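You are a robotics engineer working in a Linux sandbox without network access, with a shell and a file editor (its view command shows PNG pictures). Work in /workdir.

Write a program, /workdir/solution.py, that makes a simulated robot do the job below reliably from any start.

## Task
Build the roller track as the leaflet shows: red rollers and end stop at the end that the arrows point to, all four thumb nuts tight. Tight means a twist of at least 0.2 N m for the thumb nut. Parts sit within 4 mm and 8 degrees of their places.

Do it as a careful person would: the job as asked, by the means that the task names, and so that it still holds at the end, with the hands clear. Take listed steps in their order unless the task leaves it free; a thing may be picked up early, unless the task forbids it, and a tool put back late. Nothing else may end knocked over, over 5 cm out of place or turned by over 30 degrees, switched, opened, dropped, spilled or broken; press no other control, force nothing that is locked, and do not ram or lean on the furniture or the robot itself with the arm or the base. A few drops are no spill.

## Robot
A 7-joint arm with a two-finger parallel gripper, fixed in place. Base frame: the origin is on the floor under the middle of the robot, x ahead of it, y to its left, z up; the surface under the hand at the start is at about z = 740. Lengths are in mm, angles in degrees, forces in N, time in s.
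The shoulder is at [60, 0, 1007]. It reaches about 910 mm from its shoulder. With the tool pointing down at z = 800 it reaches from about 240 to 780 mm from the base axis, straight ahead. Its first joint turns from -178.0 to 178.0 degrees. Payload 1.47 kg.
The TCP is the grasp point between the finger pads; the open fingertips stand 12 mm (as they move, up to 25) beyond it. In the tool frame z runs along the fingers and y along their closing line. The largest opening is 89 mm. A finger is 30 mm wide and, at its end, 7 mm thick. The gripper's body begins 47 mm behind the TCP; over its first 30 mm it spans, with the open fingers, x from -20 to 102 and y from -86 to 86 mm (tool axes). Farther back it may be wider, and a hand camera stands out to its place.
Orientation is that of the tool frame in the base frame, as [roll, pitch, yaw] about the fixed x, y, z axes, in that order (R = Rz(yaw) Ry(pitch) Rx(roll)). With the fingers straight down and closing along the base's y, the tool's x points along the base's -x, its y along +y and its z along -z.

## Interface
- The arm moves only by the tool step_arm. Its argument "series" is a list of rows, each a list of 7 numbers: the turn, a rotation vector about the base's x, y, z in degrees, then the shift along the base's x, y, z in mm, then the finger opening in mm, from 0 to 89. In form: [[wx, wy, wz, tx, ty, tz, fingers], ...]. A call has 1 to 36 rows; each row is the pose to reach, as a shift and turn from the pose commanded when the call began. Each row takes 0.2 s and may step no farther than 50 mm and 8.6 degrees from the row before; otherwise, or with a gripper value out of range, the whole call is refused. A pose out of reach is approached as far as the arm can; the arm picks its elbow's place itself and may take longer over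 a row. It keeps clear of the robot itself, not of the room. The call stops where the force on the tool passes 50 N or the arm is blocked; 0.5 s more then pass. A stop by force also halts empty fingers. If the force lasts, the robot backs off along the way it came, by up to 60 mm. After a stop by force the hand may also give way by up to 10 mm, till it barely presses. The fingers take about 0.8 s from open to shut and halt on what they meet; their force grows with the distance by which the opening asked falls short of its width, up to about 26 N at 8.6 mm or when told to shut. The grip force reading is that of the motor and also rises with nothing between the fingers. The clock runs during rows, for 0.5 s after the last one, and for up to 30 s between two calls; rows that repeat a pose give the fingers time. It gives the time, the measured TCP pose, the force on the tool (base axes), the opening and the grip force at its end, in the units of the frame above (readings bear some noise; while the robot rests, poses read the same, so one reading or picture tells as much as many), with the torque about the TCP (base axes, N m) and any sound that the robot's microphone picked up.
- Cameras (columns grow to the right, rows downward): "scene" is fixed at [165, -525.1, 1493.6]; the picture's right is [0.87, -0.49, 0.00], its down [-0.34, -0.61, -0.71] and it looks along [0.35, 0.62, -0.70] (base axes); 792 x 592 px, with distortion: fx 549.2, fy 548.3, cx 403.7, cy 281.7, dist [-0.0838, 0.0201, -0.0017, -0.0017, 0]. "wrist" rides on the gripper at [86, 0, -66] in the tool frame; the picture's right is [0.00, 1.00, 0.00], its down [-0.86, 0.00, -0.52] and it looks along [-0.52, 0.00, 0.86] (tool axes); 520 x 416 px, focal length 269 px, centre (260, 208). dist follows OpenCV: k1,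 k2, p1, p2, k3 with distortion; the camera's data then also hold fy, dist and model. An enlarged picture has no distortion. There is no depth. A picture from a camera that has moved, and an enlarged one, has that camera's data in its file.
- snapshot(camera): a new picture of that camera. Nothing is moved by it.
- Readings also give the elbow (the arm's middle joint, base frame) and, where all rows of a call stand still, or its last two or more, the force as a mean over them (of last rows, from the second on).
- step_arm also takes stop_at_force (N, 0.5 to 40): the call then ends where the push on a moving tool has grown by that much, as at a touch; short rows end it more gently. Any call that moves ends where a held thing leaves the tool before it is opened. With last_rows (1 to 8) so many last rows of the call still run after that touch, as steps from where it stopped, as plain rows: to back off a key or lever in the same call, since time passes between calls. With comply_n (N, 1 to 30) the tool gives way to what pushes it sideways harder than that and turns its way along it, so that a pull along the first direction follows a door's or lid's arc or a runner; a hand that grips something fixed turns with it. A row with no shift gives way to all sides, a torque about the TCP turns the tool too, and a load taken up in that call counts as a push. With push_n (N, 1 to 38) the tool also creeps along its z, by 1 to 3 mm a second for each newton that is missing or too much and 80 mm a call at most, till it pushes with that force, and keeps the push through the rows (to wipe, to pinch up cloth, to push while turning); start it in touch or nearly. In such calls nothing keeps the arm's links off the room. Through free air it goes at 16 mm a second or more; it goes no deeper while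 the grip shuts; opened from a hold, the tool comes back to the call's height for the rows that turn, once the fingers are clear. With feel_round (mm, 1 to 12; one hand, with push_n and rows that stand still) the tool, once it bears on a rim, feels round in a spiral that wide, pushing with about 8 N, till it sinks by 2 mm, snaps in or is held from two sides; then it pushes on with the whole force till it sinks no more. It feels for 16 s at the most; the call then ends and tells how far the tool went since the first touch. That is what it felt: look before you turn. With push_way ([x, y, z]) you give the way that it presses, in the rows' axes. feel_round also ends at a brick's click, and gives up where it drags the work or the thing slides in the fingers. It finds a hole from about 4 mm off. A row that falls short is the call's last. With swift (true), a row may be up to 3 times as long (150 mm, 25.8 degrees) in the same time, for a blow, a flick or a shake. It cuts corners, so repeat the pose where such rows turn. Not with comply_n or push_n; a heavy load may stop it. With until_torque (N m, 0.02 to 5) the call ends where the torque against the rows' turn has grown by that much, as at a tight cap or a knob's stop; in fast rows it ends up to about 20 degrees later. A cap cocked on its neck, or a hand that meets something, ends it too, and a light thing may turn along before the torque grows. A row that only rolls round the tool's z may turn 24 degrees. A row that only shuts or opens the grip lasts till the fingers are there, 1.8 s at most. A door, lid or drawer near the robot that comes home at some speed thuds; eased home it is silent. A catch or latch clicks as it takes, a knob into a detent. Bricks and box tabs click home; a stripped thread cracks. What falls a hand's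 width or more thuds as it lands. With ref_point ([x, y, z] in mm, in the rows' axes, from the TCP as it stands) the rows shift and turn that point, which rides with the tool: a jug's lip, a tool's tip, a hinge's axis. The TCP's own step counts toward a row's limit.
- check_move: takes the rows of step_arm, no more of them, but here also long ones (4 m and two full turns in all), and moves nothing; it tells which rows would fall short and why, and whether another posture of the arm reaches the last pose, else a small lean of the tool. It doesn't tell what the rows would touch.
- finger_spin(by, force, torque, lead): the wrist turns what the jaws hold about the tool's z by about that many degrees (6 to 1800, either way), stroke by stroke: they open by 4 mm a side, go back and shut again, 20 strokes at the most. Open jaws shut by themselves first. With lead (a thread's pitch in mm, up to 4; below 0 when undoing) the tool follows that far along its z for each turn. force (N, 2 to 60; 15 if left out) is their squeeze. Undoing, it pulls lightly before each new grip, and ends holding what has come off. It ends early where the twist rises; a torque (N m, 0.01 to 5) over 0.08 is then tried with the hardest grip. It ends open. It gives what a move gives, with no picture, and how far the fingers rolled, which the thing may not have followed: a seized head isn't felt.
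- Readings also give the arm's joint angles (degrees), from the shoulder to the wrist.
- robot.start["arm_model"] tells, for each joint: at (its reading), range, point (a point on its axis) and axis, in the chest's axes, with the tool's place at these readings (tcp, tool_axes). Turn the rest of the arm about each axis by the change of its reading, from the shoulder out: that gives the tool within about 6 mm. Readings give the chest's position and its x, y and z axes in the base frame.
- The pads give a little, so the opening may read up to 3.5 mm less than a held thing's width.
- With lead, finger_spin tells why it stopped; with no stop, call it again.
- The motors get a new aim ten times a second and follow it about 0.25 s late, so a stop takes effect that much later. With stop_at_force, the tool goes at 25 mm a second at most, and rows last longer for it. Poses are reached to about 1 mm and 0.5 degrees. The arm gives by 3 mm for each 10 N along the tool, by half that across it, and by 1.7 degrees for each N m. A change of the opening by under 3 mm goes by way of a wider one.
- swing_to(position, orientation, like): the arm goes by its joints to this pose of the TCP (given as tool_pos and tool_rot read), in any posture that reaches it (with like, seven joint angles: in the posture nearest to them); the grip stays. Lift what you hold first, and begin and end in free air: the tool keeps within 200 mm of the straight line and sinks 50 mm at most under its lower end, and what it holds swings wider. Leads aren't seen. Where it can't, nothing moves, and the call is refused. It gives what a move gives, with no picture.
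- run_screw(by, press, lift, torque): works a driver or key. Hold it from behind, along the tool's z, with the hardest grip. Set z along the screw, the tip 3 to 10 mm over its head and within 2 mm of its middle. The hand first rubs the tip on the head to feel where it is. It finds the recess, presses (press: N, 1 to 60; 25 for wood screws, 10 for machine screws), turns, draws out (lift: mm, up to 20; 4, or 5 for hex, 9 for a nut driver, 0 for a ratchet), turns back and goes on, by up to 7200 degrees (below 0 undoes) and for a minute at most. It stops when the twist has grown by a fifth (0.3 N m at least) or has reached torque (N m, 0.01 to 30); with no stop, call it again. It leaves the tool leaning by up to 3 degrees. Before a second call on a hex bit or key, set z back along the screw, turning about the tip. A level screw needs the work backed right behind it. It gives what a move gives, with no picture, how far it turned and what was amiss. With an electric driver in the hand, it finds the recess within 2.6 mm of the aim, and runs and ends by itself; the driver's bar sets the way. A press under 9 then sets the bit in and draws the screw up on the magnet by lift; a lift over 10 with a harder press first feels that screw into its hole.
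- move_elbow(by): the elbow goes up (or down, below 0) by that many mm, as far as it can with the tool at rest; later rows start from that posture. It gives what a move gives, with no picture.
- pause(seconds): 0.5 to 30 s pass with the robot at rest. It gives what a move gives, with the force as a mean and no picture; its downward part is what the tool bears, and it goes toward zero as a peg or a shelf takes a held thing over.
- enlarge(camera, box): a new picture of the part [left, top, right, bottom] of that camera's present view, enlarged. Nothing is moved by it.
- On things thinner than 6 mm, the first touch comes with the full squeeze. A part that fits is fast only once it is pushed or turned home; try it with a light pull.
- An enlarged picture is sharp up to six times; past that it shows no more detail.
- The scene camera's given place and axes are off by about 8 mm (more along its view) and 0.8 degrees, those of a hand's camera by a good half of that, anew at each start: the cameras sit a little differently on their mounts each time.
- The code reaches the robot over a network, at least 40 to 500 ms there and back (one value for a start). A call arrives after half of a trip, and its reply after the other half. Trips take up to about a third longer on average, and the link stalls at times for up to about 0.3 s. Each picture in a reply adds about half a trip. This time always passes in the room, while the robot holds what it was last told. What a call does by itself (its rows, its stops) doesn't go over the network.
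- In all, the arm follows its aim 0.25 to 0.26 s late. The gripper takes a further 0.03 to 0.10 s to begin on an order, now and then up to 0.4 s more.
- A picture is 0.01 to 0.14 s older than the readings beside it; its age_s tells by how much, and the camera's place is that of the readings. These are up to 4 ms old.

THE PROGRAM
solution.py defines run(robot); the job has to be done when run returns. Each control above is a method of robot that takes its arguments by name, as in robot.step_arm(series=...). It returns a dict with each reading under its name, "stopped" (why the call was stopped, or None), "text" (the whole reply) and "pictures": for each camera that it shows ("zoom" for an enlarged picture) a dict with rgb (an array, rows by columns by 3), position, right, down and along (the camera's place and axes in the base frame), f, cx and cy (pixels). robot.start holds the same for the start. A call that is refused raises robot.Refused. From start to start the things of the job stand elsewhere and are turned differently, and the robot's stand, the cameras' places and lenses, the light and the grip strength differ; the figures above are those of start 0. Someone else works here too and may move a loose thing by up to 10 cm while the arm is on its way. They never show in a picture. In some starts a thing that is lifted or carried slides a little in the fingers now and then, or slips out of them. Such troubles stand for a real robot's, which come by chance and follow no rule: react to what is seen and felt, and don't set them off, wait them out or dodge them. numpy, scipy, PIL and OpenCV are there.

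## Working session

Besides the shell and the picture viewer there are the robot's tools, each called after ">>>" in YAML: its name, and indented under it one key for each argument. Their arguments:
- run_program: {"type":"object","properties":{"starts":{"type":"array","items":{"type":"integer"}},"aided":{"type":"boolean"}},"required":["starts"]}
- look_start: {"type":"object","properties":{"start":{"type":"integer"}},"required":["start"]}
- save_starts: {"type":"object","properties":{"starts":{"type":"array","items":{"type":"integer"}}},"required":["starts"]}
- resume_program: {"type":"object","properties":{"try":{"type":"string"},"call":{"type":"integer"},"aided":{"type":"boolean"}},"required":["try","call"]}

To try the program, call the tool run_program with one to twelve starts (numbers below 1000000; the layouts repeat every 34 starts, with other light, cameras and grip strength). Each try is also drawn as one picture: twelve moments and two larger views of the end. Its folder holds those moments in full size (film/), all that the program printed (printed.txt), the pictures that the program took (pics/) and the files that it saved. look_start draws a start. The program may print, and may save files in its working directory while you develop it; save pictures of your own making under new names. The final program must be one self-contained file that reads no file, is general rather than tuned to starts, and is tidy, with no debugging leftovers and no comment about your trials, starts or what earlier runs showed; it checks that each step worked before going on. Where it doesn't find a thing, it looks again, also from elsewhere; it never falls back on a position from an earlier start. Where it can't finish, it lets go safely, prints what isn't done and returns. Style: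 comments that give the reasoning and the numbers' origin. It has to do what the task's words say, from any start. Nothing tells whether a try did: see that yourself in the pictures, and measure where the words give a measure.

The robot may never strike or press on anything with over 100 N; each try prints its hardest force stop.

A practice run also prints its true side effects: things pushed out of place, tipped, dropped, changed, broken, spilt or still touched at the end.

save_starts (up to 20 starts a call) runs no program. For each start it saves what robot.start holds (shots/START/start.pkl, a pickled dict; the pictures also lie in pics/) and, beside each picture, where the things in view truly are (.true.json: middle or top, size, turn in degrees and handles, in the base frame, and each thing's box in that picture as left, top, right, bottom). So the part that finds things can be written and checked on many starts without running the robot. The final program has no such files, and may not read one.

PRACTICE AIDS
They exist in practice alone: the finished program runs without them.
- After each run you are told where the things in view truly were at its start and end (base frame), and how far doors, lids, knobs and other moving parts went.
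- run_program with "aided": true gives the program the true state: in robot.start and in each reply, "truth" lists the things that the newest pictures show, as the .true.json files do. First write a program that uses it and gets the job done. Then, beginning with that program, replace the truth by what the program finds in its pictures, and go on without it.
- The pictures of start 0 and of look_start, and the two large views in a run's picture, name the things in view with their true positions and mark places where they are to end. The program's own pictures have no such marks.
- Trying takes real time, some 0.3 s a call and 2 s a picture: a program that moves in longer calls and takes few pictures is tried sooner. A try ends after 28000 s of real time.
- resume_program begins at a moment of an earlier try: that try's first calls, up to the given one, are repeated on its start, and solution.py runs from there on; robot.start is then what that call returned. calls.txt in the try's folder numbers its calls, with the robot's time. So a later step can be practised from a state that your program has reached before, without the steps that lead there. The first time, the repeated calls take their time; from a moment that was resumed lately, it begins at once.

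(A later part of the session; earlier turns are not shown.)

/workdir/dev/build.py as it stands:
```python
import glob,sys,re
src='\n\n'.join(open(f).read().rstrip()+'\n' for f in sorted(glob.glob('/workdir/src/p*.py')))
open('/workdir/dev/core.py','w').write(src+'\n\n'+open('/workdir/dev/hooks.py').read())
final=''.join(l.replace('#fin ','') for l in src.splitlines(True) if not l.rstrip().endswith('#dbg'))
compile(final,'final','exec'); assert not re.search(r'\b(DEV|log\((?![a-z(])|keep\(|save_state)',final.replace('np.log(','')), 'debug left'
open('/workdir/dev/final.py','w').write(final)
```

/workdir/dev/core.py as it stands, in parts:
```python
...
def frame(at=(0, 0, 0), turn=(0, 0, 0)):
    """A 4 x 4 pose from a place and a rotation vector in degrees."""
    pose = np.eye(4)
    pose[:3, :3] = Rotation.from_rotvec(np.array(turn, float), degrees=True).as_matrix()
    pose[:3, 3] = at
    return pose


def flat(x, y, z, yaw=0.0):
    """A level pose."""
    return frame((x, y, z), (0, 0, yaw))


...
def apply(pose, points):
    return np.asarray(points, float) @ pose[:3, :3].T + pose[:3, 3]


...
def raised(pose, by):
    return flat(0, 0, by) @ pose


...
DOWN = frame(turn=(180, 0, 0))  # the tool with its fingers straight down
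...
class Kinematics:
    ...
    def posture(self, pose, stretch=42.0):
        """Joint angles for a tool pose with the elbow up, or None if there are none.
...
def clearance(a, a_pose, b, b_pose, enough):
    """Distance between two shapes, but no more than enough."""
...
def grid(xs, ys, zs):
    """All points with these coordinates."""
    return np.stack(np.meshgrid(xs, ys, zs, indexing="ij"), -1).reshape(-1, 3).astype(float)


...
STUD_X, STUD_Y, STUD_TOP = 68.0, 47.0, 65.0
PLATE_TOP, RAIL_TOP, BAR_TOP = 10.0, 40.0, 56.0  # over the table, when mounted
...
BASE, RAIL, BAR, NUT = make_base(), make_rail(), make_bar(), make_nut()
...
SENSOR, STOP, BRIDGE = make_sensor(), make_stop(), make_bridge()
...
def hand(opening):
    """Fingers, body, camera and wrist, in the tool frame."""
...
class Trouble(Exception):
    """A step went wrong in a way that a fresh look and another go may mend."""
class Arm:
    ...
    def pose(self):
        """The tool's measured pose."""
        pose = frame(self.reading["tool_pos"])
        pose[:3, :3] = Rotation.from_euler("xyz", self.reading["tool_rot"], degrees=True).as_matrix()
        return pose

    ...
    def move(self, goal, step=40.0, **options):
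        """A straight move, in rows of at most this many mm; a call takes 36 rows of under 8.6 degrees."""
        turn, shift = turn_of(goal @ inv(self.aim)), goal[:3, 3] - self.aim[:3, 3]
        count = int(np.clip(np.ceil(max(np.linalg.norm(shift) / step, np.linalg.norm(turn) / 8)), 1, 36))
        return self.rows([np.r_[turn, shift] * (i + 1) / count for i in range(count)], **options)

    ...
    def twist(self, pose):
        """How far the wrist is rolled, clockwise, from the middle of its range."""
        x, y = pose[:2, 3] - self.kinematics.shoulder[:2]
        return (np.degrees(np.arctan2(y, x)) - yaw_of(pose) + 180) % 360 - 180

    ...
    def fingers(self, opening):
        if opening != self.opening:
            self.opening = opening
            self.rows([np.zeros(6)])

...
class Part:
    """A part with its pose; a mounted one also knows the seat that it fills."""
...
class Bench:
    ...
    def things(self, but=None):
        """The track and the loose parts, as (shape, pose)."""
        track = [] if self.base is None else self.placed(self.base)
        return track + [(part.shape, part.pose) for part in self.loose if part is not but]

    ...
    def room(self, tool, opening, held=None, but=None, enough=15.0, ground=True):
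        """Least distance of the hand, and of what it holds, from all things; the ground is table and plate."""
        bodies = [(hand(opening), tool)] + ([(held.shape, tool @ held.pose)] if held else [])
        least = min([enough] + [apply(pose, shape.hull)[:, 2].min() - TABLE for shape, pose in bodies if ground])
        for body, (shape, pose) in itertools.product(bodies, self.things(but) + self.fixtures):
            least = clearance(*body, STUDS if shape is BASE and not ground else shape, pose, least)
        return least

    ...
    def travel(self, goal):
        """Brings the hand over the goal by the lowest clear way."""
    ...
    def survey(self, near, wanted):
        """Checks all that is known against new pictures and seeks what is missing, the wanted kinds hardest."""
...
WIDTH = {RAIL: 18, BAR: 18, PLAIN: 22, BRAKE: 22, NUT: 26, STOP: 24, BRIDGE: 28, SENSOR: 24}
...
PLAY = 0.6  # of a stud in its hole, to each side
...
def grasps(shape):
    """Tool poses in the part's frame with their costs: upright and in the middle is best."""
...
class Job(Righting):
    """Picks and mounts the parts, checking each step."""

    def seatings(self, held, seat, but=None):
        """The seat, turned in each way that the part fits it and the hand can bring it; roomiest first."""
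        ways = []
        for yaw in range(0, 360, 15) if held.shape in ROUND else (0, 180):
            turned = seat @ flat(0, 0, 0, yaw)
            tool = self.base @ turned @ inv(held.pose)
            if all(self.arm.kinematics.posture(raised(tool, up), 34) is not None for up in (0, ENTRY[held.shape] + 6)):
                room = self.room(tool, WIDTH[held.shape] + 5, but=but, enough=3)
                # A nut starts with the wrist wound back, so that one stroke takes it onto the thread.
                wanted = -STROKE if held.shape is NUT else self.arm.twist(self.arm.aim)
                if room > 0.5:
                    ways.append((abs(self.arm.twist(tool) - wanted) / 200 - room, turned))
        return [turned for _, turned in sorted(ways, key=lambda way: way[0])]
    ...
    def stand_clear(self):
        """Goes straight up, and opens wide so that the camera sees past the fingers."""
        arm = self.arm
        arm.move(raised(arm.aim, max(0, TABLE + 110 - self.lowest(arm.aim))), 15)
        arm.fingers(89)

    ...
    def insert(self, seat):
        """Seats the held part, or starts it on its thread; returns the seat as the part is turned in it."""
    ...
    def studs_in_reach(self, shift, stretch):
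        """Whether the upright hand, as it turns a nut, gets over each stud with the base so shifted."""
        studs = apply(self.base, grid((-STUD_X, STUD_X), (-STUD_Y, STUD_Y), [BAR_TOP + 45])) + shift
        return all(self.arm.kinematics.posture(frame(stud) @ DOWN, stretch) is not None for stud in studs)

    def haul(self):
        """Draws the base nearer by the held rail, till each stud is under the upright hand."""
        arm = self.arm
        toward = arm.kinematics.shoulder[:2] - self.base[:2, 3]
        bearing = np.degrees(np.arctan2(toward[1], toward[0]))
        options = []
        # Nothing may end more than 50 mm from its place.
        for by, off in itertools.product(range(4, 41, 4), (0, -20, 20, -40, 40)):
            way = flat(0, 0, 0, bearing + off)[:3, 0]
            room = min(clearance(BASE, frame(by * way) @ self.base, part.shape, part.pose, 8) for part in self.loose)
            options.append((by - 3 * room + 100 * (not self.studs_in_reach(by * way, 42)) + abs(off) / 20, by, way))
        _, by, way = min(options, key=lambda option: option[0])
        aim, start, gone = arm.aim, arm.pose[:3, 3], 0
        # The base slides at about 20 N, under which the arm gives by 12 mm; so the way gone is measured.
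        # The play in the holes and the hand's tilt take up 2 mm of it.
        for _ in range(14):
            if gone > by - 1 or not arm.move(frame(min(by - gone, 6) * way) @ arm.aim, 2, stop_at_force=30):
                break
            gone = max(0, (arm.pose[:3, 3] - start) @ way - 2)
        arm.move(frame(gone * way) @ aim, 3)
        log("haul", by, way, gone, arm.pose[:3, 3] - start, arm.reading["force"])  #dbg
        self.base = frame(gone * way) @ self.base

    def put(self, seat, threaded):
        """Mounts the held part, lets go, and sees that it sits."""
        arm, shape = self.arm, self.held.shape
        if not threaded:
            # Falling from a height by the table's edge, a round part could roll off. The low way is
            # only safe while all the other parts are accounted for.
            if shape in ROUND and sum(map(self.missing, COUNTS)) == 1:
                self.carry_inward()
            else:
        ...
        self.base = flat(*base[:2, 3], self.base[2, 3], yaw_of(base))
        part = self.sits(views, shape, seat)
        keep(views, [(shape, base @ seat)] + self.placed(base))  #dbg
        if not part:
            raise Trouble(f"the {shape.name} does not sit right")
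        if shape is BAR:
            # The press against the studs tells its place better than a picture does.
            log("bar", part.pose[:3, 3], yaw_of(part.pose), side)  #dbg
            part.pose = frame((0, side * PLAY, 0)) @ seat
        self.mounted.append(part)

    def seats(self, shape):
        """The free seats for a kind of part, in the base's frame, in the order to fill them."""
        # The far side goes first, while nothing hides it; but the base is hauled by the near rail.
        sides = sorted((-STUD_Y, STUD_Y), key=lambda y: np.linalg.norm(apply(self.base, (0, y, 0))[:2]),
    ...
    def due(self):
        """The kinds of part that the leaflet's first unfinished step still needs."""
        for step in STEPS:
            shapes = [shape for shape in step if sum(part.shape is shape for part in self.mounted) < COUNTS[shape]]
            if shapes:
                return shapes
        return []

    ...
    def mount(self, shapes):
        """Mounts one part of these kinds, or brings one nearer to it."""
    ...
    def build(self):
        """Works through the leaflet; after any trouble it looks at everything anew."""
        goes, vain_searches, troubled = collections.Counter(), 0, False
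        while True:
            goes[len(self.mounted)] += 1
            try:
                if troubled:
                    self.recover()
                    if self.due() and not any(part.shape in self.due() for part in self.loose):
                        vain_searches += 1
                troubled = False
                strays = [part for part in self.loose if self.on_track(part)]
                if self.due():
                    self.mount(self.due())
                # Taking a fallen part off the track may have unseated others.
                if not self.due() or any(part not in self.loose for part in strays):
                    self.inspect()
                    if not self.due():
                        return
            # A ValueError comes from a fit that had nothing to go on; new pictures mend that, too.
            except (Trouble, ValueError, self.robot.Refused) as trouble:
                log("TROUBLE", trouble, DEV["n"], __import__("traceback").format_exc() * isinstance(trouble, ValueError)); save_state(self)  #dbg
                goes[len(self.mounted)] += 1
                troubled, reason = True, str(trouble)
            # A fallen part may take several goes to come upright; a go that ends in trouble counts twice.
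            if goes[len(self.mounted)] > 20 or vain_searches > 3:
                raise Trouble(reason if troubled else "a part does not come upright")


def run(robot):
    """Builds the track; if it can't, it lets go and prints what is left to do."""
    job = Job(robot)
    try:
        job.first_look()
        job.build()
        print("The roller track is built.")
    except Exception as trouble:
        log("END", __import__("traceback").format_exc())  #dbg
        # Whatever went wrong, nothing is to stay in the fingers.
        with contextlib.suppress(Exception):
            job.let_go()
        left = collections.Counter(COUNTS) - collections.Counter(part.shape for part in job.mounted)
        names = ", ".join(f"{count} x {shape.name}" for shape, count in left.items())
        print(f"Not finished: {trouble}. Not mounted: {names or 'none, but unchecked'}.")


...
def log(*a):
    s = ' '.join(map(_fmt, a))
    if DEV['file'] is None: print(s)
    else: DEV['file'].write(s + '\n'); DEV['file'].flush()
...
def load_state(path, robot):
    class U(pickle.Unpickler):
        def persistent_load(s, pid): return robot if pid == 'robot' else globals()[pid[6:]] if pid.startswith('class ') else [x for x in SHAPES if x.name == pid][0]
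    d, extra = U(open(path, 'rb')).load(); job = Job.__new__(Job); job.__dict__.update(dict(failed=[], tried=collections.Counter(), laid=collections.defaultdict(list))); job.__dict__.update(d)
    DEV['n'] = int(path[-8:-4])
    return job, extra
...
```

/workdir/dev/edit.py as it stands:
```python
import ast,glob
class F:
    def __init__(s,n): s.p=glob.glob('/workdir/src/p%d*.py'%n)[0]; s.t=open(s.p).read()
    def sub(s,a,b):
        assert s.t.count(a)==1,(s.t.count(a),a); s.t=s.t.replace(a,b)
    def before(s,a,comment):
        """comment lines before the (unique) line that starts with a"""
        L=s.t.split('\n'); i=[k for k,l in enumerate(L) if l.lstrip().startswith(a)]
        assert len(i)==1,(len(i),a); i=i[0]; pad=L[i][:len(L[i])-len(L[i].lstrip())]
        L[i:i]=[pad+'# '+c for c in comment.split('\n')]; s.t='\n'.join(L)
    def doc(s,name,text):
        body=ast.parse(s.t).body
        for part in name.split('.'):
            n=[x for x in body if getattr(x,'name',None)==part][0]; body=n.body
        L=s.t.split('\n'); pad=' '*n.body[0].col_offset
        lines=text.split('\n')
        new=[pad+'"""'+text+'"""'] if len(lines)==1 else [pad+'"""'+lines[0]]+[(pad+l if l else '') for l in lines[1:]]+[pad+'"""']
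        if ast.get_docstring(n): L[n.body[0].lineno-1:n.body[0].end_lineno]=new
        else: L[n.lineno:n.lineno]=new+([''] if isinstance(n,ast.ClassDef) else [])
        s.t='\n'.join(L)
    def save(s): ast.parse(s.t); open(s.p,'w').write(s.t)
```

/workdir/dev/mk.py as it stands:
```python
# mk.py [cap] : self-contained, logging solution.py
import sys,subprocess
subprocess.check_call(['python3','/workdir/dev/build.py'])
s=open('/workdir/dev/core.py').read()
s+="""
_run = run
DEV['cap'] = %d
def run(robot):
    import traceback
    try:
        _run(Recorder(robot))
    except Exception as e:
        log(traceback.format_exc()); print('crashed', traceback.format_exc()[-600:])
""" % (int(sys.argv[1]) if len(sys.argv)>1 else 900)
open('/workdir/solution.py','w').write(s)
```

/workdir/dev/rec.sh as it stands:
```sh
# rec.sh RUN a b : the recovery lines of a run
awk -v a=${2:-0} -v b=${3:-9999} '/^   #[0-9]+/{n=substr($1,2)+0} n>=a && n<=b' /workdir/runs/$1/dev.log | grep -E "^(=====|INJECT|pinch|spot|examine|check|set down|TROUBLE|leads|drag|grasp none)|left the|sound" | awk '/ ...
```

```bash
cd /workdir && cp dev/final_v1.py solution.py; grep -v "cand\|^travel" runs/040_start28/dev.log | sed -n '/^base /,$p' | cut -c1-210 | head -70; ls runs/040_start28/state*; grep -h "^haul" runs/*/dev.log | cut -c1-150 | sort | uniq | head -20
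```

```text
base [760.39  63.5  739.87] -81.11 (0.65 0.99 1.00) 10 [ 3.52  1.04 10.24] [-0.28 -0.14  0.08]
stock [('thumb nut', [nan, nan]), ('thumb nut', [nan, nan]), ('thumb nut', [nan, nan]), ('guide bar', [nan, nan]), ('sensor bridge', [nan, nan]), ('notched rail', [nan, nan]), ('thumb nut', [nan, nan]), ('end s
===== 0 notched rail 21 tilt 0.00 [-219.17  -35.52   -0.1 ]
grasp 0.35 30 [-0.   -0.   34.13] [ -0.  -0. 180.]
   #22 swing  t 40.40 [691.1, 274.6, 832.2] [-179.9, -0.1, -179.7] F [-1.2, 0.0, -0.3] g 88.60 0.00
  gain 0.00 (0.00 0.00)
check notched rail 0.79 0.99 0.79 moved [-0.16 -0.17  0.09] [ 0.   -0.   -0.07] err [nan nan nan nan]
grasp 0.00 30 [-0.   -0.   34.13] [ -0.  -0. 180.]
   #24 step_ [0.0, -0.0, -0.1, -0.2, -0.2, -31.5, 30.0] t 43.40 [690.3, 274.3, 801.8] [180.0, -0.1, -179.9] F [-0.6, 0.5, 0.2] g 30.40 0.00
  gain 0.00 (0.00 0.00)
check notched rail 0.80 0.97 0.79 moved [0.27 0.19 0.13] [ 0.   -0.    0.01] err [nan nan nan nan]
   #26 step_ [0.0, -0.0, 0.0, 0.3, 0.2, -26.7, 30.0] t 45.90 [691.4, 275.6, 773.8] [180.0, 0.0, -179.9] F [0.1, 0.4, -1.1] g 30.40 0.10
   #27 step_ [0.0, 0.0, 0.0, 0.0, 0.0, 0.0, 0.0] t 47.20 [691.4, 275.4, 773.8] [180.0, 0.0, -179.9] F [0.5, -0.3, 0.3] g 18.00 27.60
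   #28 step_ [-0.0, -0.0, 0.0, 0.0, 0.0, 16.0, 0.0] t 48.40 [691.4, 274.2, 790.6] [180.0, 0.0, -179.9] F [-0.2, -0.2, -1.9] g 18.00 28.30
   #29 step_ [-0.0, -0.0, 0.0, 0.0, 0.0, 63.7, 0.0] t 50.00 [690.7, 275.2, 854.8] [180.0, -0.1, -179.9] F [0.0, -0.2, -2.0] g 18.00 27.80
   #30 swing  t 52.20 [714.2, 56.0, 853.8] [-179.9, -0.1, 99.4] F [0.4, 0.8, -2.2] g 18.00 27.60
measure (0.79 1.00 0.68) slid [-0.58 -0.02 -1.52] [0.   0.74 0.23] base 0.66 [0.06 0.05 0.11] -0.12 err [nan nan nan nan]
   #32 step_ [-0.7, -0.1, -0.3, 0.1, -0.1, -9.5, 0.0] t 54.20 [714.5, 55.8, 844.1] [179.8, 0.7, 98.9] F [-0.3, 0.1, -1.5] g 18.00 28.00
measure (0.77 1.00 0.68) slid [ 0.65  0.01 -0.8 ] [ 0.   -0.55 -0.05] base 0.64 [-0.11 -0.49  0.06] 0.11 err [nan nan nan nan]
   #34 step_ [0.5, 0.1, 0.2, -0.5, 0.3, 0.7, 0.0] t 55.70 [714.5, 56.2, 843.8] [180.0, 0.1, 98.9] F [0.7, -0.7, -1.3] g 18.00 27.70
   #35 step_ [0.0, 0.0, 0.0, 0.0, 0.0, -63.0, 0.0] t 60.30 [713.2, 56.8, 786.1] [179.9, 0.1, 98.9] F [2.2, 0.8, -2.9] g 18.00 28.30 stopped in row 18: the force
lower 0.04 [2.2, 0.8, -2.9] [0.02, -0.06, -0.08] [ 0.31 -0.23 -0.04]
   #36 step_ [0.0, -0.0, -0.0, -4.0, -0.4, 0.0, 0.0] t 61.70 [712.9, 56.6, 787.9] [179.5, 0.2, 98.9] F [10.4, 2.2, -5.4] g 18.00 27.70
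   #37 step_ [0.0, -0.0, -0.0, -4.0, -0.4, 0.0, 0.0] t 63.10 [712.0, 56.8, 789.0] [179.1, 0.1, 99.0] F [17.0, 1.4, -5.1] g 18.00 27.70
   #38 step_ [0.0, -0.0, -0.0, -4.0, -0.4, 0.0, 0.0] t 64.50 [709.6, 56.1, 790.6] [178.9, 0.2, 98.9] F [19.5, 1.8, -5.1] g 18.00 27.80
   #39 step_ [0.0, -0.0, -0.0, -2.3, -0.2, 0.0, 0.0] t 65.70 [708.1, 56.0, 791.3] [178.8, 0.2, 98.9] F [19.1, 2.1, -5.3] g 18.00 27.70
   #40 step_ [-0.0, 0.0, -0.0, 11.2, 1.0, 0.0, 0.0] t 67.20 [710.2, 56.1, 786.4] [-179.9, 0.2, 98.9] F [-4.0, 0.1, -0.8] g 18.00 27.50
haul 4 [-1.   -0.09 -0.  ] 3.15 [-3.  -0.7  0.3] [-4.0, 0.1, -0.8]
   #41 step_ [0.0, 0.0, 0.0, 0.0, 0.0, 0.0, 23.0] t 68.80 [710.5, 56.0, 786.9] [-180.0, 0.2, 98.9] F [-1.1, -0.3, 0.2] g 22.80 0.20
   #42 step_ [0.0, -0.0, -0.0, 0.0, 0.0, 45.0, 23.0] t 70.20 [710.8, 56.0, 832.8] [-180.0, 0.2, 98.9] F [-1.3, -0.3, -0.6] g 22.80 0.10
base crept [ 0.14 -1.18  0.14] -0.06 0.72 [nan nan nan nan]
seated notched rail 0.73 [ 0.26  0.78 -0.19] [ 0.   -0.06  0.03] err [nan nan nan nan]
===== 1 notched rail 43 tilt 0.00 [-273.13  -22.88   -0.24]
grasp none
pinch -5.83 18 28 roll 0 -> [0] lean 0.00 [ 0.    0.   41.13]
spot [760.  40. 750.] -81.17 lean 0.00 18
   #44 step_ [0.0, -0.0, -0.0, 0.0, 0.0, 14.1, 23.0] t 72.80 [710.3, 55.9, 846.0] [-180.0, 0.2, 98.9] F [-0.5, -0.4, 0.5] g 22.80 0.10
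   #45 swing  t 76.10 [683.0, 324.1, 845.8] [179.9, 0.1, 0.5] F [-0.1, 1.5, 0.0] g 22.80 0.00
   #46 step_ [0.0, 0.0, -0.0, 8.9, 4.6, -34.3, 28.0] t 78.70 [690.6, 329.1, 811.7] [179.9, 0.2, 0.5] F [-0.9, -0.8, -0.3] g 27.50 0.00
  gain 0.02 (14.26 0.46)
check notched rail -0.00 0.00 0.79 moved [0.   2.29 0.  ] [-0.    0.   -0.68] err [nan nan nan nan]
TROUBLE the notched rail is not where it was 47 
   #48 step_ [0.0, 0.0, -0.0, -0.0, -0.0, 25.0, 28.0] t 80.70 [691.2, 328.0, 837.3] [179.9, 0.2, 0.5] F [0.3, -0.1, -0.7] g 27.50 0.10
   #49 step_ [0.0, 0.0, -0.0, 0.0, 0.0, 39.2, 28.0] t 82.20 [692.8, 327.7, 875.4] [-180.0, -0.1, 0.5] F [-0.2, 0.3, 0.2] g 27.50 0.10
   #50 step_ [0.0, 0.0, 0.0, 0.0, 0.0, 0.0, 89.0] t 83.80 [692.8, 327.7, 875.5] [-180.0, -0.1, 0.5] F [0.8, 0.8, -0.1] g 88.80 0.00
   #51 swing  t 86.30 [480.5, 329.4, 1128.8] [-179.9, -31.1, -0.2] F [0.4, 0.4, 0.9] g 88.80 0.00
   #53 swing  t 89.80 [481.0, 0.5, 1128.4] [-179.8, -31.0, -0.1] F [0.2, -0.1, -0.5] g 88.80 0.10
   #55 swing  t 92.60 [480.3, -330.3, 1129.0] [-180.0, -31.2, -0.1] F [-0.1, 0.3, 0.3] g 88.80 0.10
track [(0.59, [756.0, 63.0]), (0.59, [756.0, 63.0])]
  confirm thumb nut 0.80 1.00 1.00 (0.15 0.00)
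  confirm thumb nut 0.83 1.00 1.00 (0.22 0.00)
  confirm thumb nut 0.85 1.00 1.00 (0.19 0.00)
  confirm guide bar 0.85 1.00 1.00 (0.35 0.01)
  confirm sensor bridge 0.75 1.00 1.00 (0.36 0.06)
  confirm thumb nut 0.79 1.00 1.00 (0.32 0.00)
  confirm end stop 0.80 1.00 1.00 (0.37 0.07)
  confirm tray sensor 0.73 0.94 1.00 (0.25 0.00)
  confirm guide bar 0.88 1.00 0.97 (0.29 0.03)
  confirm plain roller 0.49 1.00 1.00 (0.23 0.13)
  confirm plain roller 0.48 1.00 1.00 (0.50 0.06)
  confirm plain roller 0.47 1.00 1.00 (0.41 0.24)
  confirm plain roller 0.47 1.00 1.00 (0.49 0.15)
  confirm red roller 0.48 1.00 1.00 (0.40 0.01)
  confirm red roller 0.50 1.00 1.00 (0.65 0.09)
  confirm plain roller 0.45 1.00 1.00 (0.59 0.45)
  confirm plain roller 0.50 1.00 1.00 (0.42 0.09)
leads notched rail [[730.0, 263.0], [767.0, 260.0], [642.0, 261.0]]
   #57 swing  t 97.80 [712.2, 263.5, 1006.2] [-179.9, -26.0, -0.2] F [-0.2, 0.5, 0.1] g 88.80 0.10
   #60 swing  t 101.80 [678.1, 172.1, 983.1] [179.9, 4.1, -120.2] F [0.8, 0.2, 0.3] g 88.80 0.00
   #63 swing  t 106.20 [728.4, 246.0, 1002.5] [180.0, -11.1, -0.1] F [-0.4, -0.4, -0.6] g 88.80 0.10
runs/040_start28/state_0021.pkl
runs/040_start28/state_0043.pkl
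runs/040_start28/state_0047.pkl
haul 24 [-1.   -0.02 -0.  ] 23.50 [-24.3  -0.8  -0.1] [-0.4, -0.4, 0.1]
haul 24 [-1.   -0.02 -0.  ] 24.02 [-23.9  -0.5   0.2] [-0.4, -0.9, 0.2]
haul 24 [-1.   -0.02 -0.  ] 24.50 [-24.2   0.2   0. ] [-2.5, -0.7, 3.5]
haul 4 [-1.   -0.09 -0.  ] 3.15 [-3.  -0.7  0.3] [-4.0, 0.1, -0.8]
```

```bash
cd /workdir && cat > /tmp/h.py <<'E'
import sys; sys.path.insert(0,'/workdir/dev')
from core import *
job,_=load_state('/workdir/runs/040_start28/state_0021.pkl',None)
K=job.arm.kinematics
print(K.shoulder,K.range[3],BAR_TOP)
for st in (45,42,40,38,37,36,34,30,26):
    print(st,[max(x for x in range(700,860) if K.posture(frame((x,0,z))@DOWN,st) is not None) for z in (825,841,880)])
studs=apply(job.base, grid((-STUD_X, STUD_X), (-STUD_Y, STUD_Y), [BAR_TOP + 45])); print(studs.round(),np.linalg.norm(studs[:,:2]-K.shoulder[:2],axis=1))
toward = K.shoulder[:2] - job.base[:2, 3]
bearing = np.degrees(np.arctan2(toward[1], toward[0]))
for off in (0,-20,20,-40,40):
    way = flat(0, 0, 0, bearing + off)[:3, 0]
    print(off,[(st,next((by for by in range(0,90) if job.studs_in_reach(by*way,st)),None)) for st in (42,40,38,37,34)],
      [(by,min((round(clearance(BASE, frame(by * way) @ job.base, p.shape, p.pose, 30)),p.shape.name) for p in job.loose)) for by in (0,20,40,50)])
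E
python3 /tmp/h.py; python3 - <<'E'
import glob,json,re
import numpy as np
seen={}
for f in glob.glob('/workdir/shots/*/pics/*scene.true.json')+glob.glob('/workdir/shots/*/*scene.true.json'):
    n=int(f.split('/')[3]); d=json.load(open(f))
    d=d if isinstance(d,list) else d.get('things',d)
    for t in d:
        if t['name']=='track base': seen[n]=t
print(len(seen)); 
for n in sorted(seen): print(n,{k:v for k,v in seen[n].items() if k in('middle','turn','turned')},end='; ')
E
```

```text
[  60.2    0.1 1007. ] [ -3. 181.] 56.0
45 [769, 768, 761]
42 [772, 771, 764]
40 [774, 772, 766]
38 [776, 774, 768]
37 [776, 775, 768]
36 [777, 775, 769]
34 [778, 776, 770]
30 [780, 778, 772]
26 [781, 779, 773]
[[703. 123. 841.]
 [796. 138. 841.]
 [724. -11. 841.]
 [817.   4. 841.]] [654.95 748.91 664.35 757.14]
0 [(42, 47), (40, 45), (38, 44), (37, 43), (34, 41)] [(0, (24, 'notched rail')), (20, (21, 'thumb nut')), (40, (5, 'thumb nut')), (50, (2, 'thumb nut'))]
-20 [(42, 48), (40, 47), (38, 45), (37, 44), (34, 42)] [(0, (24, 'notched rail')), (20, (18, 'notched rail')), (40, (0, 'thumb nut')), (50, (-4, 'thumb nut'))]
20 [(42, 52), (40, 50), (38, 48), (37, 47), (34, 45)] [(0, (24, 'notched rail')), (20, (26, 'thumb nut')), (40, (18, 'sensor bridge')), (50, (8, 'sensor bridge'))]
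-40 [(42, 58), (40, 56), (38, 54), (37, 53), (34, 51)] [(0, (24, 'notched rail')), (20, (12, 'notched rail')), (40, (1, 'notched rail')), (50, (-5, 'notched rail'))]
40 [(42, 68), (40, 65), (38, 63), (37, 62), (34, 59)] [(0, (24, 'notched rail')), (20, (30, 'end stop')), (40, (24, 'sensor bridge')), (50, (16, 'sensor bridge'))]
20
0 {}; 1 {}; 2 {}; 3 {}; 4 {}; 5 {}; 6 {}; 7 {}; 8 {}; 9 {}; 10 {}; 11 {}; 12 {}; 13 {}; 14 {}; 15 {}; 16 {}; 17 {}; 18 {}; 19 {}; 
```

```bash
cd /workdir && cp -r src src_v6 && python3 - <<'E'
import sys; sys.path.insert(0,'dev')
from edit import F
f=F(7)
a=f.t.index('    def haul(self):'); b=f.t.index('    def put(self, seat, threaded):')
f.t=f.t[:a]+'''    def slide(self, shift):
        """Slides the base over the table, by a part on its studs that the hand holds."""
        arm, by = self.arm, np.linalg.norm(shift)
        way, aim, start, gone = shift / by, arm.aim, arm.pose[:3, 3], 0
        # The base slides at 20 to 25 N, under which the arm gives by 12 to 15 mm; so the way gone is
        # measured. The play in the holes and the hand's tilt take up 2 mm of it.
        for _ in range(int(by / 6) + 8):
            # Pushing outward, the arm also bears down; it rises by its give, 0.3 mm for each newton.
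            step = min(by - gone, 6) * way + (0, 0, 0.3 * max(0, arm.reading["force"][2]))
            if gone > by - 1 or np.linalg.norm(arm.reading["force"]) > 40:
                break
            arm.move(frame(step) @ arm.aim, 2, stop_at_force=30)
            gone = max(0, (arm.pose[:3, 3] - start) @ way - 2)
        arm.move(frame(gone * way) @ aim, 3)
        log("haul", by, way, gone, arm.pose[:3, 3] - start, arm.reading["force"])  #dbg
        self.base = frame(gone * way) @ self.base
        self.shifted = self.shifted + gone * way

    def haul(self):
        """Draws the base nearer by the held rail, till each stud is under the upright hand."""
        x, y = self.arm.kinematics.shoulder[:2] - self.base[:2, 3]
        options = []
        # A slanted way is longer, but may pass the parts that lie before the base.
        for bearing in np.degrees(np.arctan2(y, x)) + np.array([0, -20, 20, -40, 40]):
            way = flat(0, 0, 0, bearing)[:3, 0]
            by = next((by for by in range(4, 100, 4) if self.studs_in_reach(by * way, 42)), 100)
            rooms = [clearance(BASE, frame(by * way) @ self.base, part.shape, part.pose, 8) for part in self.loose]
            options.append((by - 3 * min(rooms, default=8), by * way))
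        self.slide(min(options, key=lambda option: option[0])[1])

    def displaced(self):
        """Whether the base has been hauled so far that it should go back; the task allows 50 mm."""
        return np.linalg.norm(self.shifted) > 35

    def push_back(self):
        """Slides the finished track back to where its base stood, by the middle of the near bar."""
        arm, opening = self.arm, WIDTH[BAR] + 8
        bars = [self.base @ part.pose for part in self.mounted if part.shape is BAR]
        bar = min(bars, key=lambda pose: np.linalg.norm(pose[:2, 3]))
        tool = max((bar @ grasp for cost, grasp in grasps(BAR) if not cost),
                   key=lambda pose: self.room(raised(pose, 10), opening))
        self.travel(tool)
        arm.fingers(opening)
        if not arm.move(tool, 10, stop_at_force=6):
            raise Trouble("the fingers met something")
        arm.fingers(0)
        if abs(arm.width - WIDTH[BAR]) > 3:
            raise Trouble("missed the guide bar")
        self.slide(-self.shifted)
        arm.fingers(opening)
        self.stand_clear()

'''+f.t[b:]
f.sub('''            part.pose = frame((0, side * PLAY, 0)) @ seat
        self.mounted.append(part)
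''','''            part.pose = frame((0, side * PLAY, 0)) @ seat
        self.mounted.append(part)
        if hauled:
            # The base may have pushed other parts along.
            self.survey(self.base[:3, 3], self.due())
''')
f.sub('''                    self.mount(self.due())
''','''                    self.mount(self.due())
                elif self.displaced():
                    self.push_back()
''')
f.sub('''                    if not self.due():
                        return
''','''                    if not self.due() and not self.displaced():
                        return
''')
f.sub('"a part does not come upright"','"many goes in a row have brought no progress"')
f.sub('''    """Picks and mounts the parts, checking each step."""
''','''    """Picks and mounts the parts, checking each step."""

    def __init__(self, robot):
        super().__init__(robot)
        self.width = self.origin = None  # of the held part: between the pads, and the tool's pose as it took it
        self.shifted = np.zeros(3)  # how far the hand has slid the base
''')
f.sub("names or 'none, but unchecked'","names or 'nothing, but the last check is open'")
f.save()
E
python3 dev/mk.py 1500; cat > /tmp/h.py <<'E'
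import sys; sys.path.insert(0,'/workdir/dev')
from core import *
job,_=load_state('/workdir/runs/037_start252/state_0930.pkl',None)
job.loose=[]; job.mounted.append(Part(STOP,job.seats(STOP)[0],job.seats(STOP)[0]))
bars = [job.base @ part.pose for part in job.mounted if part.shape is BAR]
bar = min(bars, key=lambda pose: np.linalg.norm(pose[:2, 3]))
for cost,grasp in grasps(BAR):
    if not cost:
        t=bar@grasp
        print(job.arm.twist(t),[round(job.room(raised(t,u),26,enough=60),1) for u in (0,10,20)],sorted((round(clearance(hand(26),t,s,p,60)),s.name) for s,p in job.things())[:12])
E
python3 /tmp/h.py
```

```text
78.78952424941627 [np.float64(2.1), np.float64(4.2), np.float64(9.7)] [(2, 'plain roller'), (2, 'plain roller'), (4, 'guide bar'), (6, 'notched rail'), (27, 'plain roller'), (28, 'plain roller'), (35, 'track base'), (40, 'thumb nut'), (41, 'thumb nut'), (44, 'end stop'), (56, 'guide bar'), (58, 'thumb nut')]
-101.21047575058371 [np.float64(2.1), np.float64(4.2), np.float64(9.7)] [(2, 'plain roller'), (2, 'plain roller'), (4, 'guide bar'), (6, 'notched rail'), (16, 'sensor bridge'), (23, 'tray sensor'), (27, 'plain roller'), (28, 'plain roller'), (35, 'track base'), (40, 'thumb nut'), (41, 'thumb nut'), (56, 'guide bar')]
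```

```bash
cd /workdir && python3 - <<'E'
import sys; sys.path.insert(0,'dev')
from edit import F
f=F(7)
f.sub('''        tool = max((bar @ grasp for cost, grasp in grasps(BAR) if not cost),
                   key=lambda pose: self.room(raised(pose, 10), opening))
''','''        # The hand's camera goes over the low end stop, away from the sensor.
        tools = [bar @ grasp for cost, grasp in grasps(BAR) if not cost]
        tool = max(tools, key=lambda pose: pose[:3, 0] @ self.base[:3, 0])
''')
f.sub('''            # Pushing outward, the arm also bears down; it rises by its give, 0.3 mm for each newton.
            step = min(by - gone, 6) * way + (0, 0, 0.3 * max(0, arm.reading["force"][2]))
            if gone > by - 1 or np.linalg.norm(arm.reading["force"]) > 40:
                break
''','''            if gone > by - 1 or np.linalg.norm(arm.reading["force"]) > 40:
                break
            # Pushing outward, the arm also bears down; so it rises by its give, 0.3 mm for each newton.
            step = min(by - gone, 6) * way + (0, 0, 0.3 * max(0, arm.reading["force"][2]))
''')
f.save()
E
python3 dev/mk.py 1500
```

```text
(no output)
```

>>> run_program:
  starts: [28,62,96,284]
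  aided: false

```text
start 28: the program ran to its end; ended at 1091 s after 592 calls; force stops 0; side effects: none; picture: runs/041_start28/film.png
truly, at the start (base frame, mm): track base middle [760.0, 63.0, 772.0], turned -81.0 degrees; notched rail middle [691.0, 275.0, 755.0], turned 0.0 degrees; guide bar middle [671.0, 376.0, 753.0], turned 2.0 degrees; notched rail middle [691.0, 329.0, 755.0], turned 1.0 degrees; guide bar middle [727.0, 423.0, 753.0], turned -3.0 degrees; plain roller middle [533.0, -262.0, 759.0], turned 6.0 degrees; plain roller middle [575.0, -258.0, 759.0], turned 6.0 degrees; plain roller middle [659.0, -249.0, 759.0], turned 6.0 degrees; plain roller middle [700.0, -245.0, 759.0], turned 6.0 degrees; plain roller middle [784.0, -237.0, 759.0], turned 6.0 degrees; plain roller middle [826.0, -232.0, 759.0], turned 6.0 degrees; brake roller middle [617.0, -253.0, 759.0], turned 6.0 degrees; brake roller middle [742.0, -241.0, 759.0], turned 6.0 degrees; end stop middle [540.0, -74.0, 750.0], turned 142.0 degrees; sensor bridge middle [621.0, -57.0, 765.0], turned -4.0 degrees; tray sensor middle [601.0, 41.0, 755.0], turned 81.0 degrees
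truly, at the end (base frame, mm): track base middle [763.0, 63.0, 772.0], turned -81.0 degrees; notched rail middle [716.0, 56.0, 765.0], turned -81.0 degrees; guide bar middle [810.0, 70.0, 793.0], turned -81.0 degrees; notched rail middle [809.0, 70.0, 765.0], turned -82.0 degrees; guide bar middle [716.0, 56.0, 793.0], turned -81.0 degrees; plain roller middle [744.0, 180.0, 771.0], turned 99.0 degrees; plain roller middle [749.0, 147.0, 771.0], turned 99.0 degrees; plain roller middle [754.0, 113.0, 771.0], turned 98.0 degrees; plain roller middle [759.0, 80.0, 771.0], turned 99.0 degrees; plain roller middle [764.0, 47.0, 771.0], turned 99.0 degrees; plain roller middle [769.0, 13.0, 771.0], turned 99.0 degrees; brake roller middle [779.0, -55.0, 771.0], turned 99.0 degrees; brake roller middle [774.0, -21.0, 771.0], turned 99.0 degrees; end stop middle [784.0, -83.0, 806.0], turned 99.0 degrees; sensor bridge middle [740.0, 208.0, 821.0], turned -81.0 degrees; tray sensor middle [740.0, 208.0, 850.0], turned 89.0 degrees
The roller track is built.

start 62: the program ran to its end; ended at 982 s after 558 calls; force stops 0; side effects: none; picture: runs/041_start62/film.png
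truly, at the start (base frame, mm): track base middle [760.0, 63.0, 772.0], turned -81.0 degrees; notched rail middle [691.0, 275.0, 755.0], turned 0.0 degrees; guide bar middle [671.0, 376.0, 753.0], turned 2.0 degrees; notched rail middle [691.0, 329.0, 755.0], turned 1.0 degrees; guide bar middle [727.0, 423.0, 753.0], turned -3.0 degrees; plain roller middle [533.0, -262.0, 759.0], turned 6.0 degrees; plain roller middle [575.0, -258.0, 759.0], turned 6.0 degrees; plain roller middle [659.0, -249.0, 759.0], turned 6.0 degrees; plain roller middle [700.0, -245.0, 759.0], turned 6.0 degrees; plain roller middle [784.0, -237.0, 759.0], turned 6.0 degrees; plain roller middle [826.0, -232.0, 759.0], turned 6.0 degrees; brake roller middle [617.0, -253.0, 759.0], turned 6.0 degrees; brake roller middle [742.0, -241.0, 759.0], turned 6.0 degrees; end stop middle [540.0, -74.0, 750.0], turned 142.0 degrees; sensor bridge middle [621.0, -57.0, 765.0], turned -4.0 degrees; tray sensor middle [601.0, 41.0, 755.0], turned 81.0 degrees
truly, at the end (base frame, mm): track base middle [761.0, 63.0, 772.0], turned -83.0 degrees; notched rail middle [715.0, 57.0, 765.0], turned -83.0 degrees; guide bar middle [807.0, 69.0, 793.0], turned -83.0 degrees; notched rail middle [808.0, 69.0, 765.0], turned -82.0 degrees; guide bar middle [715.0, 56.0, 793.0], turned -82.0 degrees; plain roller middle [746.0, 180.0, 771.0], turned 97.0 degrees; plain roller middle [750.0, 146.0, 771.0], turned 97.0 degrees; plain roller middle [754.0, 113.0, 771.0], turned 97.0 degrees; plain roller middle [758.0, 80.0, 771.0], turned 97.0 degrees; plain roller middle [763.0, 45.0, 771.0], turned 97.0 degrees; plain roller middle [767.0, 12.0, 771.0], turned 97.0 degrees; brake roller middle [776.0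, -55.0, 771.0], turned 97.0 degrees; brake roller middle [771.0, -21.0, 771.0], turned 98.0 degrees; end stop middle [780.0, -83.0, 806.0], turned 98.0 degrees; sensor bridge middle [741.0, 208.0, 821.0], turned -82.0 degrees; tray sensor middle [741.0, 208.0, 850.0], turned 90.0 degrees
The roller track is built.

start 96: the program ran to its end; ended at 1381 s after 734 calls; force stops 0; side effects: none; picture: runs/041_start96/film.png
truly, at the start (base frame, mm): track base middle [760.0, 63.0, 772.0], turned -81.0 degrees; notched rail middle [691.0, 275.0, 755.0], turned 0.0 degrees; guide bar middle [671.0, 376.0, 753.0], turned 2.0 degrees; notched rail middle [691.0, 329.0, 755.0], turned 1.0 degrees; guide bar middle [727.0, 423.0, 753.0], turned -3.0 degrees; plain roller middle [533.0, -262.0, 759.0], turned 6.0 degrees; plain roller middle [575.0, -258.0, 759.0], turned 6.0 degrees; plain roller middle [659.0, -249.0, 759.0], turned 6.0 degrees; plain roller middle [700.0, -245.0, 759.0], turned 6.0 degrees; plain roller middle [784.0, -237.0, 759.0], turned 6.0 degrees; plain roller middle [826.0, -232.0, 759.0], turned 6.0 degrees; brake roller middle [617.0, -253.0, 759.0], turned 6.0 degrees; brake roller middle [742.0, -241.0, 759.0], turned 6.0 degrees; end stop middle [540.0, -74.0, 750.0], turned 142.0 degrees; sensor bridge middle [621.0, -57.0, 765.0], turned -4.0 degrees; tray sensor middle [601.0, 41.0, 755.0], turned 81.0 degrees
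truly, at the end (base frame, mm): track base middle [760.0, 62.0, 772.0], turned -82.0 degrees; notched rail middle [714.0, 54.0, 765.0], turned -82.0 degrees; guide bar middle [806.0, 67.0, 793.0], turned -82.0 degrees; notched rail middle [807.0, 68.0, 765.0], turned -81.0 degrees; guide bar middle [713.0, 54.0, 793.0], turned -82.0 degrees; plain roller middle [741.0, 178.0, 771.0], turned 98.0 degrees; plain roller middle [746.0, 145.0, 771.0], turned 98.0 degrees; plain roller middle [751.0, 111.0, 771.0], turned 98.0 degrees; plain roller middle [756.0, 78.0, 771.0], turned 98.0 degrees; plain roller middle [761.0, 44.0, 771.0], turned 98.0 degrees; plain roller middle [766.0, 11.0, 771.0], turned 98.0 degrees; brake roller middle [776.0, -57.0, 771.0], turned 98.0 degrees; brake roller middle [771.0, -23.0, 771.0], turned 98.0 degrees; end stop middle [780.0, -85.0, 806.0], turned 98.0 degrees; sensor bridge middle [737.0, 207.0, 821.0], turned -82.0 degrees; tray sensor middle [737.0, 206.0, 850.0], turned 96.0 degrees
The roller track is built.

start 284: the program ran to its end; ended at 945 s after 517 calls; force stops 0; side effects: none; picture: runs/041_start284/film.png
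truly, at the start (base frame, mm): track base middle [731.0, 16.0, 772.0], turned -99.0 degrees; notched rail middle [649.0, 226.0, 755.0], turned 0.0 degrees; guide bar middle [638.0, 367.0, 753.0], turned 4.0 degrees; notched rail middle [642.0, 312.0, 755.0], turned 178.0 degrees; guide bar middle [659.0, 417.0, 753.0], turned 1.0 degrees; plain roller middle [500.0, -235.0, 759.0], turned 0.0 degrees; plain roller middle [542.0, -235.0, 759.0], turned 0.0 degrees; plain roller middle [626.0, -235.0, 759.0], turned 0.0 degrees; plain roller middle [668.0, -235.0, 759.0], turned 0.0 degrees; plain roller middle [752.0, -235.0, 759.0], turned 0.0 degrees; plain roller middle [794.0, -235.0, 759.0], turned 0.0 degrees; brake roller middle [584.0, -235.0, 759.0], turned 0.0 degrees; brake roller middle [710.0, -235.0, 759.0], turned 0.0 degrees; end stop middle [532.0, -59.0, 750.0], turned 54.0 degrees; sensor bridge middle [701.0, -337.0, 765.0], turned -113.0 degrees; tray sensor middle [580.0, 36.0, 755.0], turned -40.0 degrees
truly, at the end (base frame, mm): track base middle [705.0, 17.0, 772.0], turned -99.0 degrees; notched rail middle [659.0, 25.0, 765.0], turned -99.0 degrees; guide bar middle [752.0, 9.0, 793.0], turned -99.0 degrees; notched rail middle [752.0, 10.0, 765.0], turned 81.0 degrees; guide bar middle [658.0, 25.0, 793.0], turned -99.0 degrees; plain roller middle [723.0, 135.0, 771.0], turned 81.0 degrees; plain roller middle [718.0, 101.0, 771.0], turned 81.0 degrees; plain roller middle [714.0, 68.0, 771.0], turned 81.0 degrees; plain roller middle [707.0, 34.0, 771.0], turned 81.0 degrees; plain roller middle [703.0, 1.0, 771.0], turned 81.0 degrees; plain roller middle [696.0, -33.0, 771.0], turned 81.0 degrees; brake roller middle [686.0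, -100.0, 771.0], turned 81.0 degrees; brake roller middle [691.0, -66.0, 771.0], turned 81.0 degrees; end stop middle [682.0, -130.0, 806.0], turned 81.0 degrees; sensor bridge middle [728.0, 164.0, 821.0], turned -99.0 degrees; tray sensor middle [727.0, 164.0, 850.0], turned -34.0 degrees
The roller track is built.
```

```bash
cd /workdir; for s in 28 62 96 284; do echo "-- $s"; grep -h "^TROUBLE\|^haul\|^felt\|^grasp none" runs/041_start$s/dev.log | cut -c1-120;  grep "^twist" runs/041_start$s/dev.log | awk '{printf "%s %s; ", $2,$3}'; echo; done; grep -B16 -A8 "^haul" runs/041_start62/dev.log | tail -26 | cut -c1-200; bash dev/rec.sh 041_start96 | head -50
```

```text
-- 28
haul 52.00 [-0.9  -0.43 -0.  ] 52.40 [-49.1 -19.3   0.3] [-6.3, 2.8, 2.0]
TROUBLE stopped on the way 400 
haul 52.40 [ 0.9   0.43 -0.  ] 55.71 [54.  19.5  1.1] [9.7, -3.4, -0.3]
TROUBLE the track is not where it was 567 
0.27 True; 0.27 True; 0.27 True; 0.27 True; 
-- 62
haul 52.00 [-0.91 -0.43 -0.  ] 52.13 [-48.8 -19.2   0.2] [-2.7, 1.5, -1.8]
haul 52.13 [ 0.91  0.43 -0.  ] 53.12 [50.7 19.6  0.8] [5.5, -2.0, -0.4]
TROUBLE the track is not where it was 533 
0.27 True; 0.27 True; 0.27 True; 0.27 False; 0.27 True; 
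-- 96
TROUBLE the notched rail is not where it was 23 
TROUBLE the fingers met something 61 
TROUBLE met something over the seat 114 
haul 52.00 [-0.9  -0.43 -0.  ] 52.35 [-49.3 -19.5   1.3] [-1.9, 3.5, -0.7]
TROUBLE stopped on the way up 356 
haul 52.35 [ 0.9   0.43 -0.  ] 51.36 [50.1 17.7  0.3] [6.5, -3.3, 0.3]
TROUBLE the track is not where it was 709 
0.27 True; 0.27 True; 0.27 True; 0.27 True; 
-- 284
haul 24.00 [-1.   -0.02 -0.  ] 24.52 [-25.4  -1.2   0.6] [-0.1, 0.3, -2.0]
0.27 False; 0.27 False; 0.24 True; 0.27 True; 0.27 False; 0.27 False; 0.24 True; 0.27 True; 
--
   #506 step_ [0.0, 0.0, 0.0, 0.0, 0.0, 0.0, 26.0] t 899.00 [663.5, 38.9, 845.1] [-179.9, -0.3, -79.9] F [0.5, 0.5, 0.1] g 26.20 0.00
   #507 step_ [0.0, 0.0, 0.0, 0.0, 0.0, -35.3, 26.0] t 901.00 [663.0, 38.6, 809.0] [-179.9, -0.3, -79.9] F [0.6, 0.9, -0.1] g 26.20 0.10
   #508 step_ [0.0, 0.0, 0.0, 0.0, 0.0, 0.0, 0.0] t 902.30 [663.8, 38.7, 809.1] [-179.7, -0.3, -80.0] F [3.3, -0.4, -0.6] g 18.10 24.70
   #509 step_ [0.0, 0.0, 0.0, 5.4, 2.6, 0.0, 0.0] t 903.60 [664.1, 38.7, 809.0] [179.6, -0.3, -80.2] F [-11.2, -2.8, 2.6] g 18.10 24.90
   #510 step_ [0.0, 0.0, 0.0, 5.4, 2.6, 0.8, 0.0] t 905.10 [664.4, 39.0, 808.9] [178.6, -0.3, -80.2] F [-21.5, -5.1, 7.5] g 18.10 25.10
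   #511 step_ [0.0, 0.0, 0.0, 5.4, 2.6, 2.2, 0.0] t 906.50 [664.9, 39.1, 808.7] [177.6, -0.3, -80.2] F [-33.9, -7.9, 11.7] g 18.10 24.60
   #512 step_ [0.0, 0.0, 0.0, 5.4, 2.6, 3.5, 0.0] t 908.00 [675.2, 42.6, 808.7] [178.3, -0.5, -80.7] F [-19.1, -6.5, -0.8] g 18.50 24.30
   #513 step_ [0.0, 0.0, 0.0, 5.4, 2.6, 0.0, 0.0] t 909.20 [675.5, 42.6, 808.6] [177.6, -0.5, -80.7] F [-30.5, -8.5, 3.2] g 18.50 25.20
   #514 step_ [0.0, 0.0, 0.0, 5.4, 2.6, 1.0, 0.0] t 910.70 [685.3, 47.2, 808.5] [178.1, -0.7, -81.4] F [-20.3, -8.2, -3.6] g 18.50 25.10
   #515 step_ [0.0, 0.0, 0.0, 5.4, 2.6, 0.0, 0.0] t 912.00 [688.4, 48.0, 808.4] [177.8, -0.5, -81.4] F [-28.5, -8.6, 1.1] g 18.50 24.60
   #516 step_ [0.0, 0.0, 0.0, 5.4, 2.6, 0.3, 0.0] t 913.40 [693.8, 49.7, 808.9] [177.7, -0.6, -81.2] F [-28.1, -10.9, 0.8] g 18.50 25.20
   #517 step_ [0.0, 0.0, 0.0, 5.4, 2.6, 0.2, 0.0] t 914.90 [699.4, 51.6, 809.3] [177.6, -0.7, -81.2] F [-27.8, -11.2, 1.0] g 18.50 24.80
   #518 step_ [0.0, 0.0, 0.0, 5.4, 2.6, 0.3, 0.0] t 916.40 [705.5, 53.9, 809.6] [177.7, -0.7, -81.2] F [-28.4, -11.1, 3.1] g 18.50 25.20
   #519 step_ [0.0, 0.0, 0.0, 5.4, 2.6, 0.9, 0.0] t 917.80 [710.4, 56.6, 809.5] [177.8, -0.6, -81.7] F [-27.0, -9.9, 0.3] g 18.60 24.90
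   #520 step_ [0.0, 0.0, 0.0, 3.9, 1.8, 0.1, 0.0] t 919.10 [715.4, 58.5, 809.6] [177.9, -0.7, -81.6] F [-25.7, -11.6, 7.0] g 18.60 25.10
   #521 step_ [0.0, 0.0, 0.0, -15.6, -7.3, -9.4, 0.0] t 921.20 [714.5, 58.3, 809.9] [180.0, -0.7, -81.6] F [5.5, -2.0, -0.4] g 18.50 25.00
haul 52.13 [ 0.91  0.43 -0.  ] 53.12 [50.7 19.6  0.8] [5.5, -2.0, -0.4]
   #522 step_ [0.0, 0.0, 0.0, 0.0, 0.0, 0.0, 26.0] t 922.60 [714.4, 58.3, 809.7] [-180.0, -0.7, -81.4] F [-0.2, 1.0, 1.1] g 26.60 0.10
   #523 step_ [0.0, 0.0, 0.0, 0.0, 0.0, 65.4, 26.0] t 924.30 [711.9, 61.9, 875.2] [-179.9, -0.2, -79.9] F [-0.3, 0.3, 0.4] g 26.60 0.10
   #524 step_ [0.0, 0.0, 0.0, 0.0, 0.0, 0.0, 89.0] t 925.80 [711.5, 61.8, 875.1] [-179.9, -0.2, -79.9] F [-0.8, -0.3, -0.1] g 88.60 0.10
travel 80 0 [697.69 137.57 968.83] -90.00
   #525 swing  t 927.20 [697.8, 137.1, 969.1] [-179.8, -20.8, -90.0] F [-0.3, 0.7, 0.2] g 88.60 0.00
travel 80 0 [730.8    9.65 968.83] -90.00
   #528 swing  t 930.00 [730.3, 11.2, 968.8] [-180.0, -21.2, -90.0] F [0.8, 0.4, 1.3] g 88.60 0.00
travel 80 0 [753.85  61.15 968.83] 60.00
TROUBLE the notched rail is not where it was 23 
leads notched rail [[644.0, 298.0], [638.0, 291.0]]
examine notched rail [643.52 297.54 765.  ] 4 8756 0.82 0.82 [641.97 296.16 740.35] 0.27 [nan nan nan nan]
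TROUBLE the fingers met something 61 
leads notched rail [[649.0, 295.0], [639.0, 297.0], [699.0, 334.0], [690.0, 333.0]]
examine notched rail [649.29 295.02 765.  ] 4 24298 0.82 0.86 [641.8  296.02 740.32] 0.31 [nan nan nan nan]
leads notched rail [[699.0, 334.0], [690.0, 333.0]]
examine notched rail [698.69 334.44 765.  ] 4 13457 0.79 0.89 [695.84 333.31 740.49] 0.47 [nan nan nan nan]
TROUBLE met something over the seat 114 
set down 16.37 18.10
leads notched rail [[635.0, 292.0], [641.0, 298.0]]
examine notched rail [634.9  292.34 765.  ] 4 8924 0.82 0.86 [641.09 296.62 740.4 ] 0.51 [nan nan nan nan]
TROUBLE stopped on the way up 356 
leads guide bar [[667.0, 365.0], [670.0, 376.0], [555.0, -532.0]]
examine guide bar [666.6  364.62 765.  ] 4 5181 0.87 1.00 [671.6  377.19 740.1 ] 0.41 [nan nan nan nan]
TROUBLE the track is not where it was 709 
```

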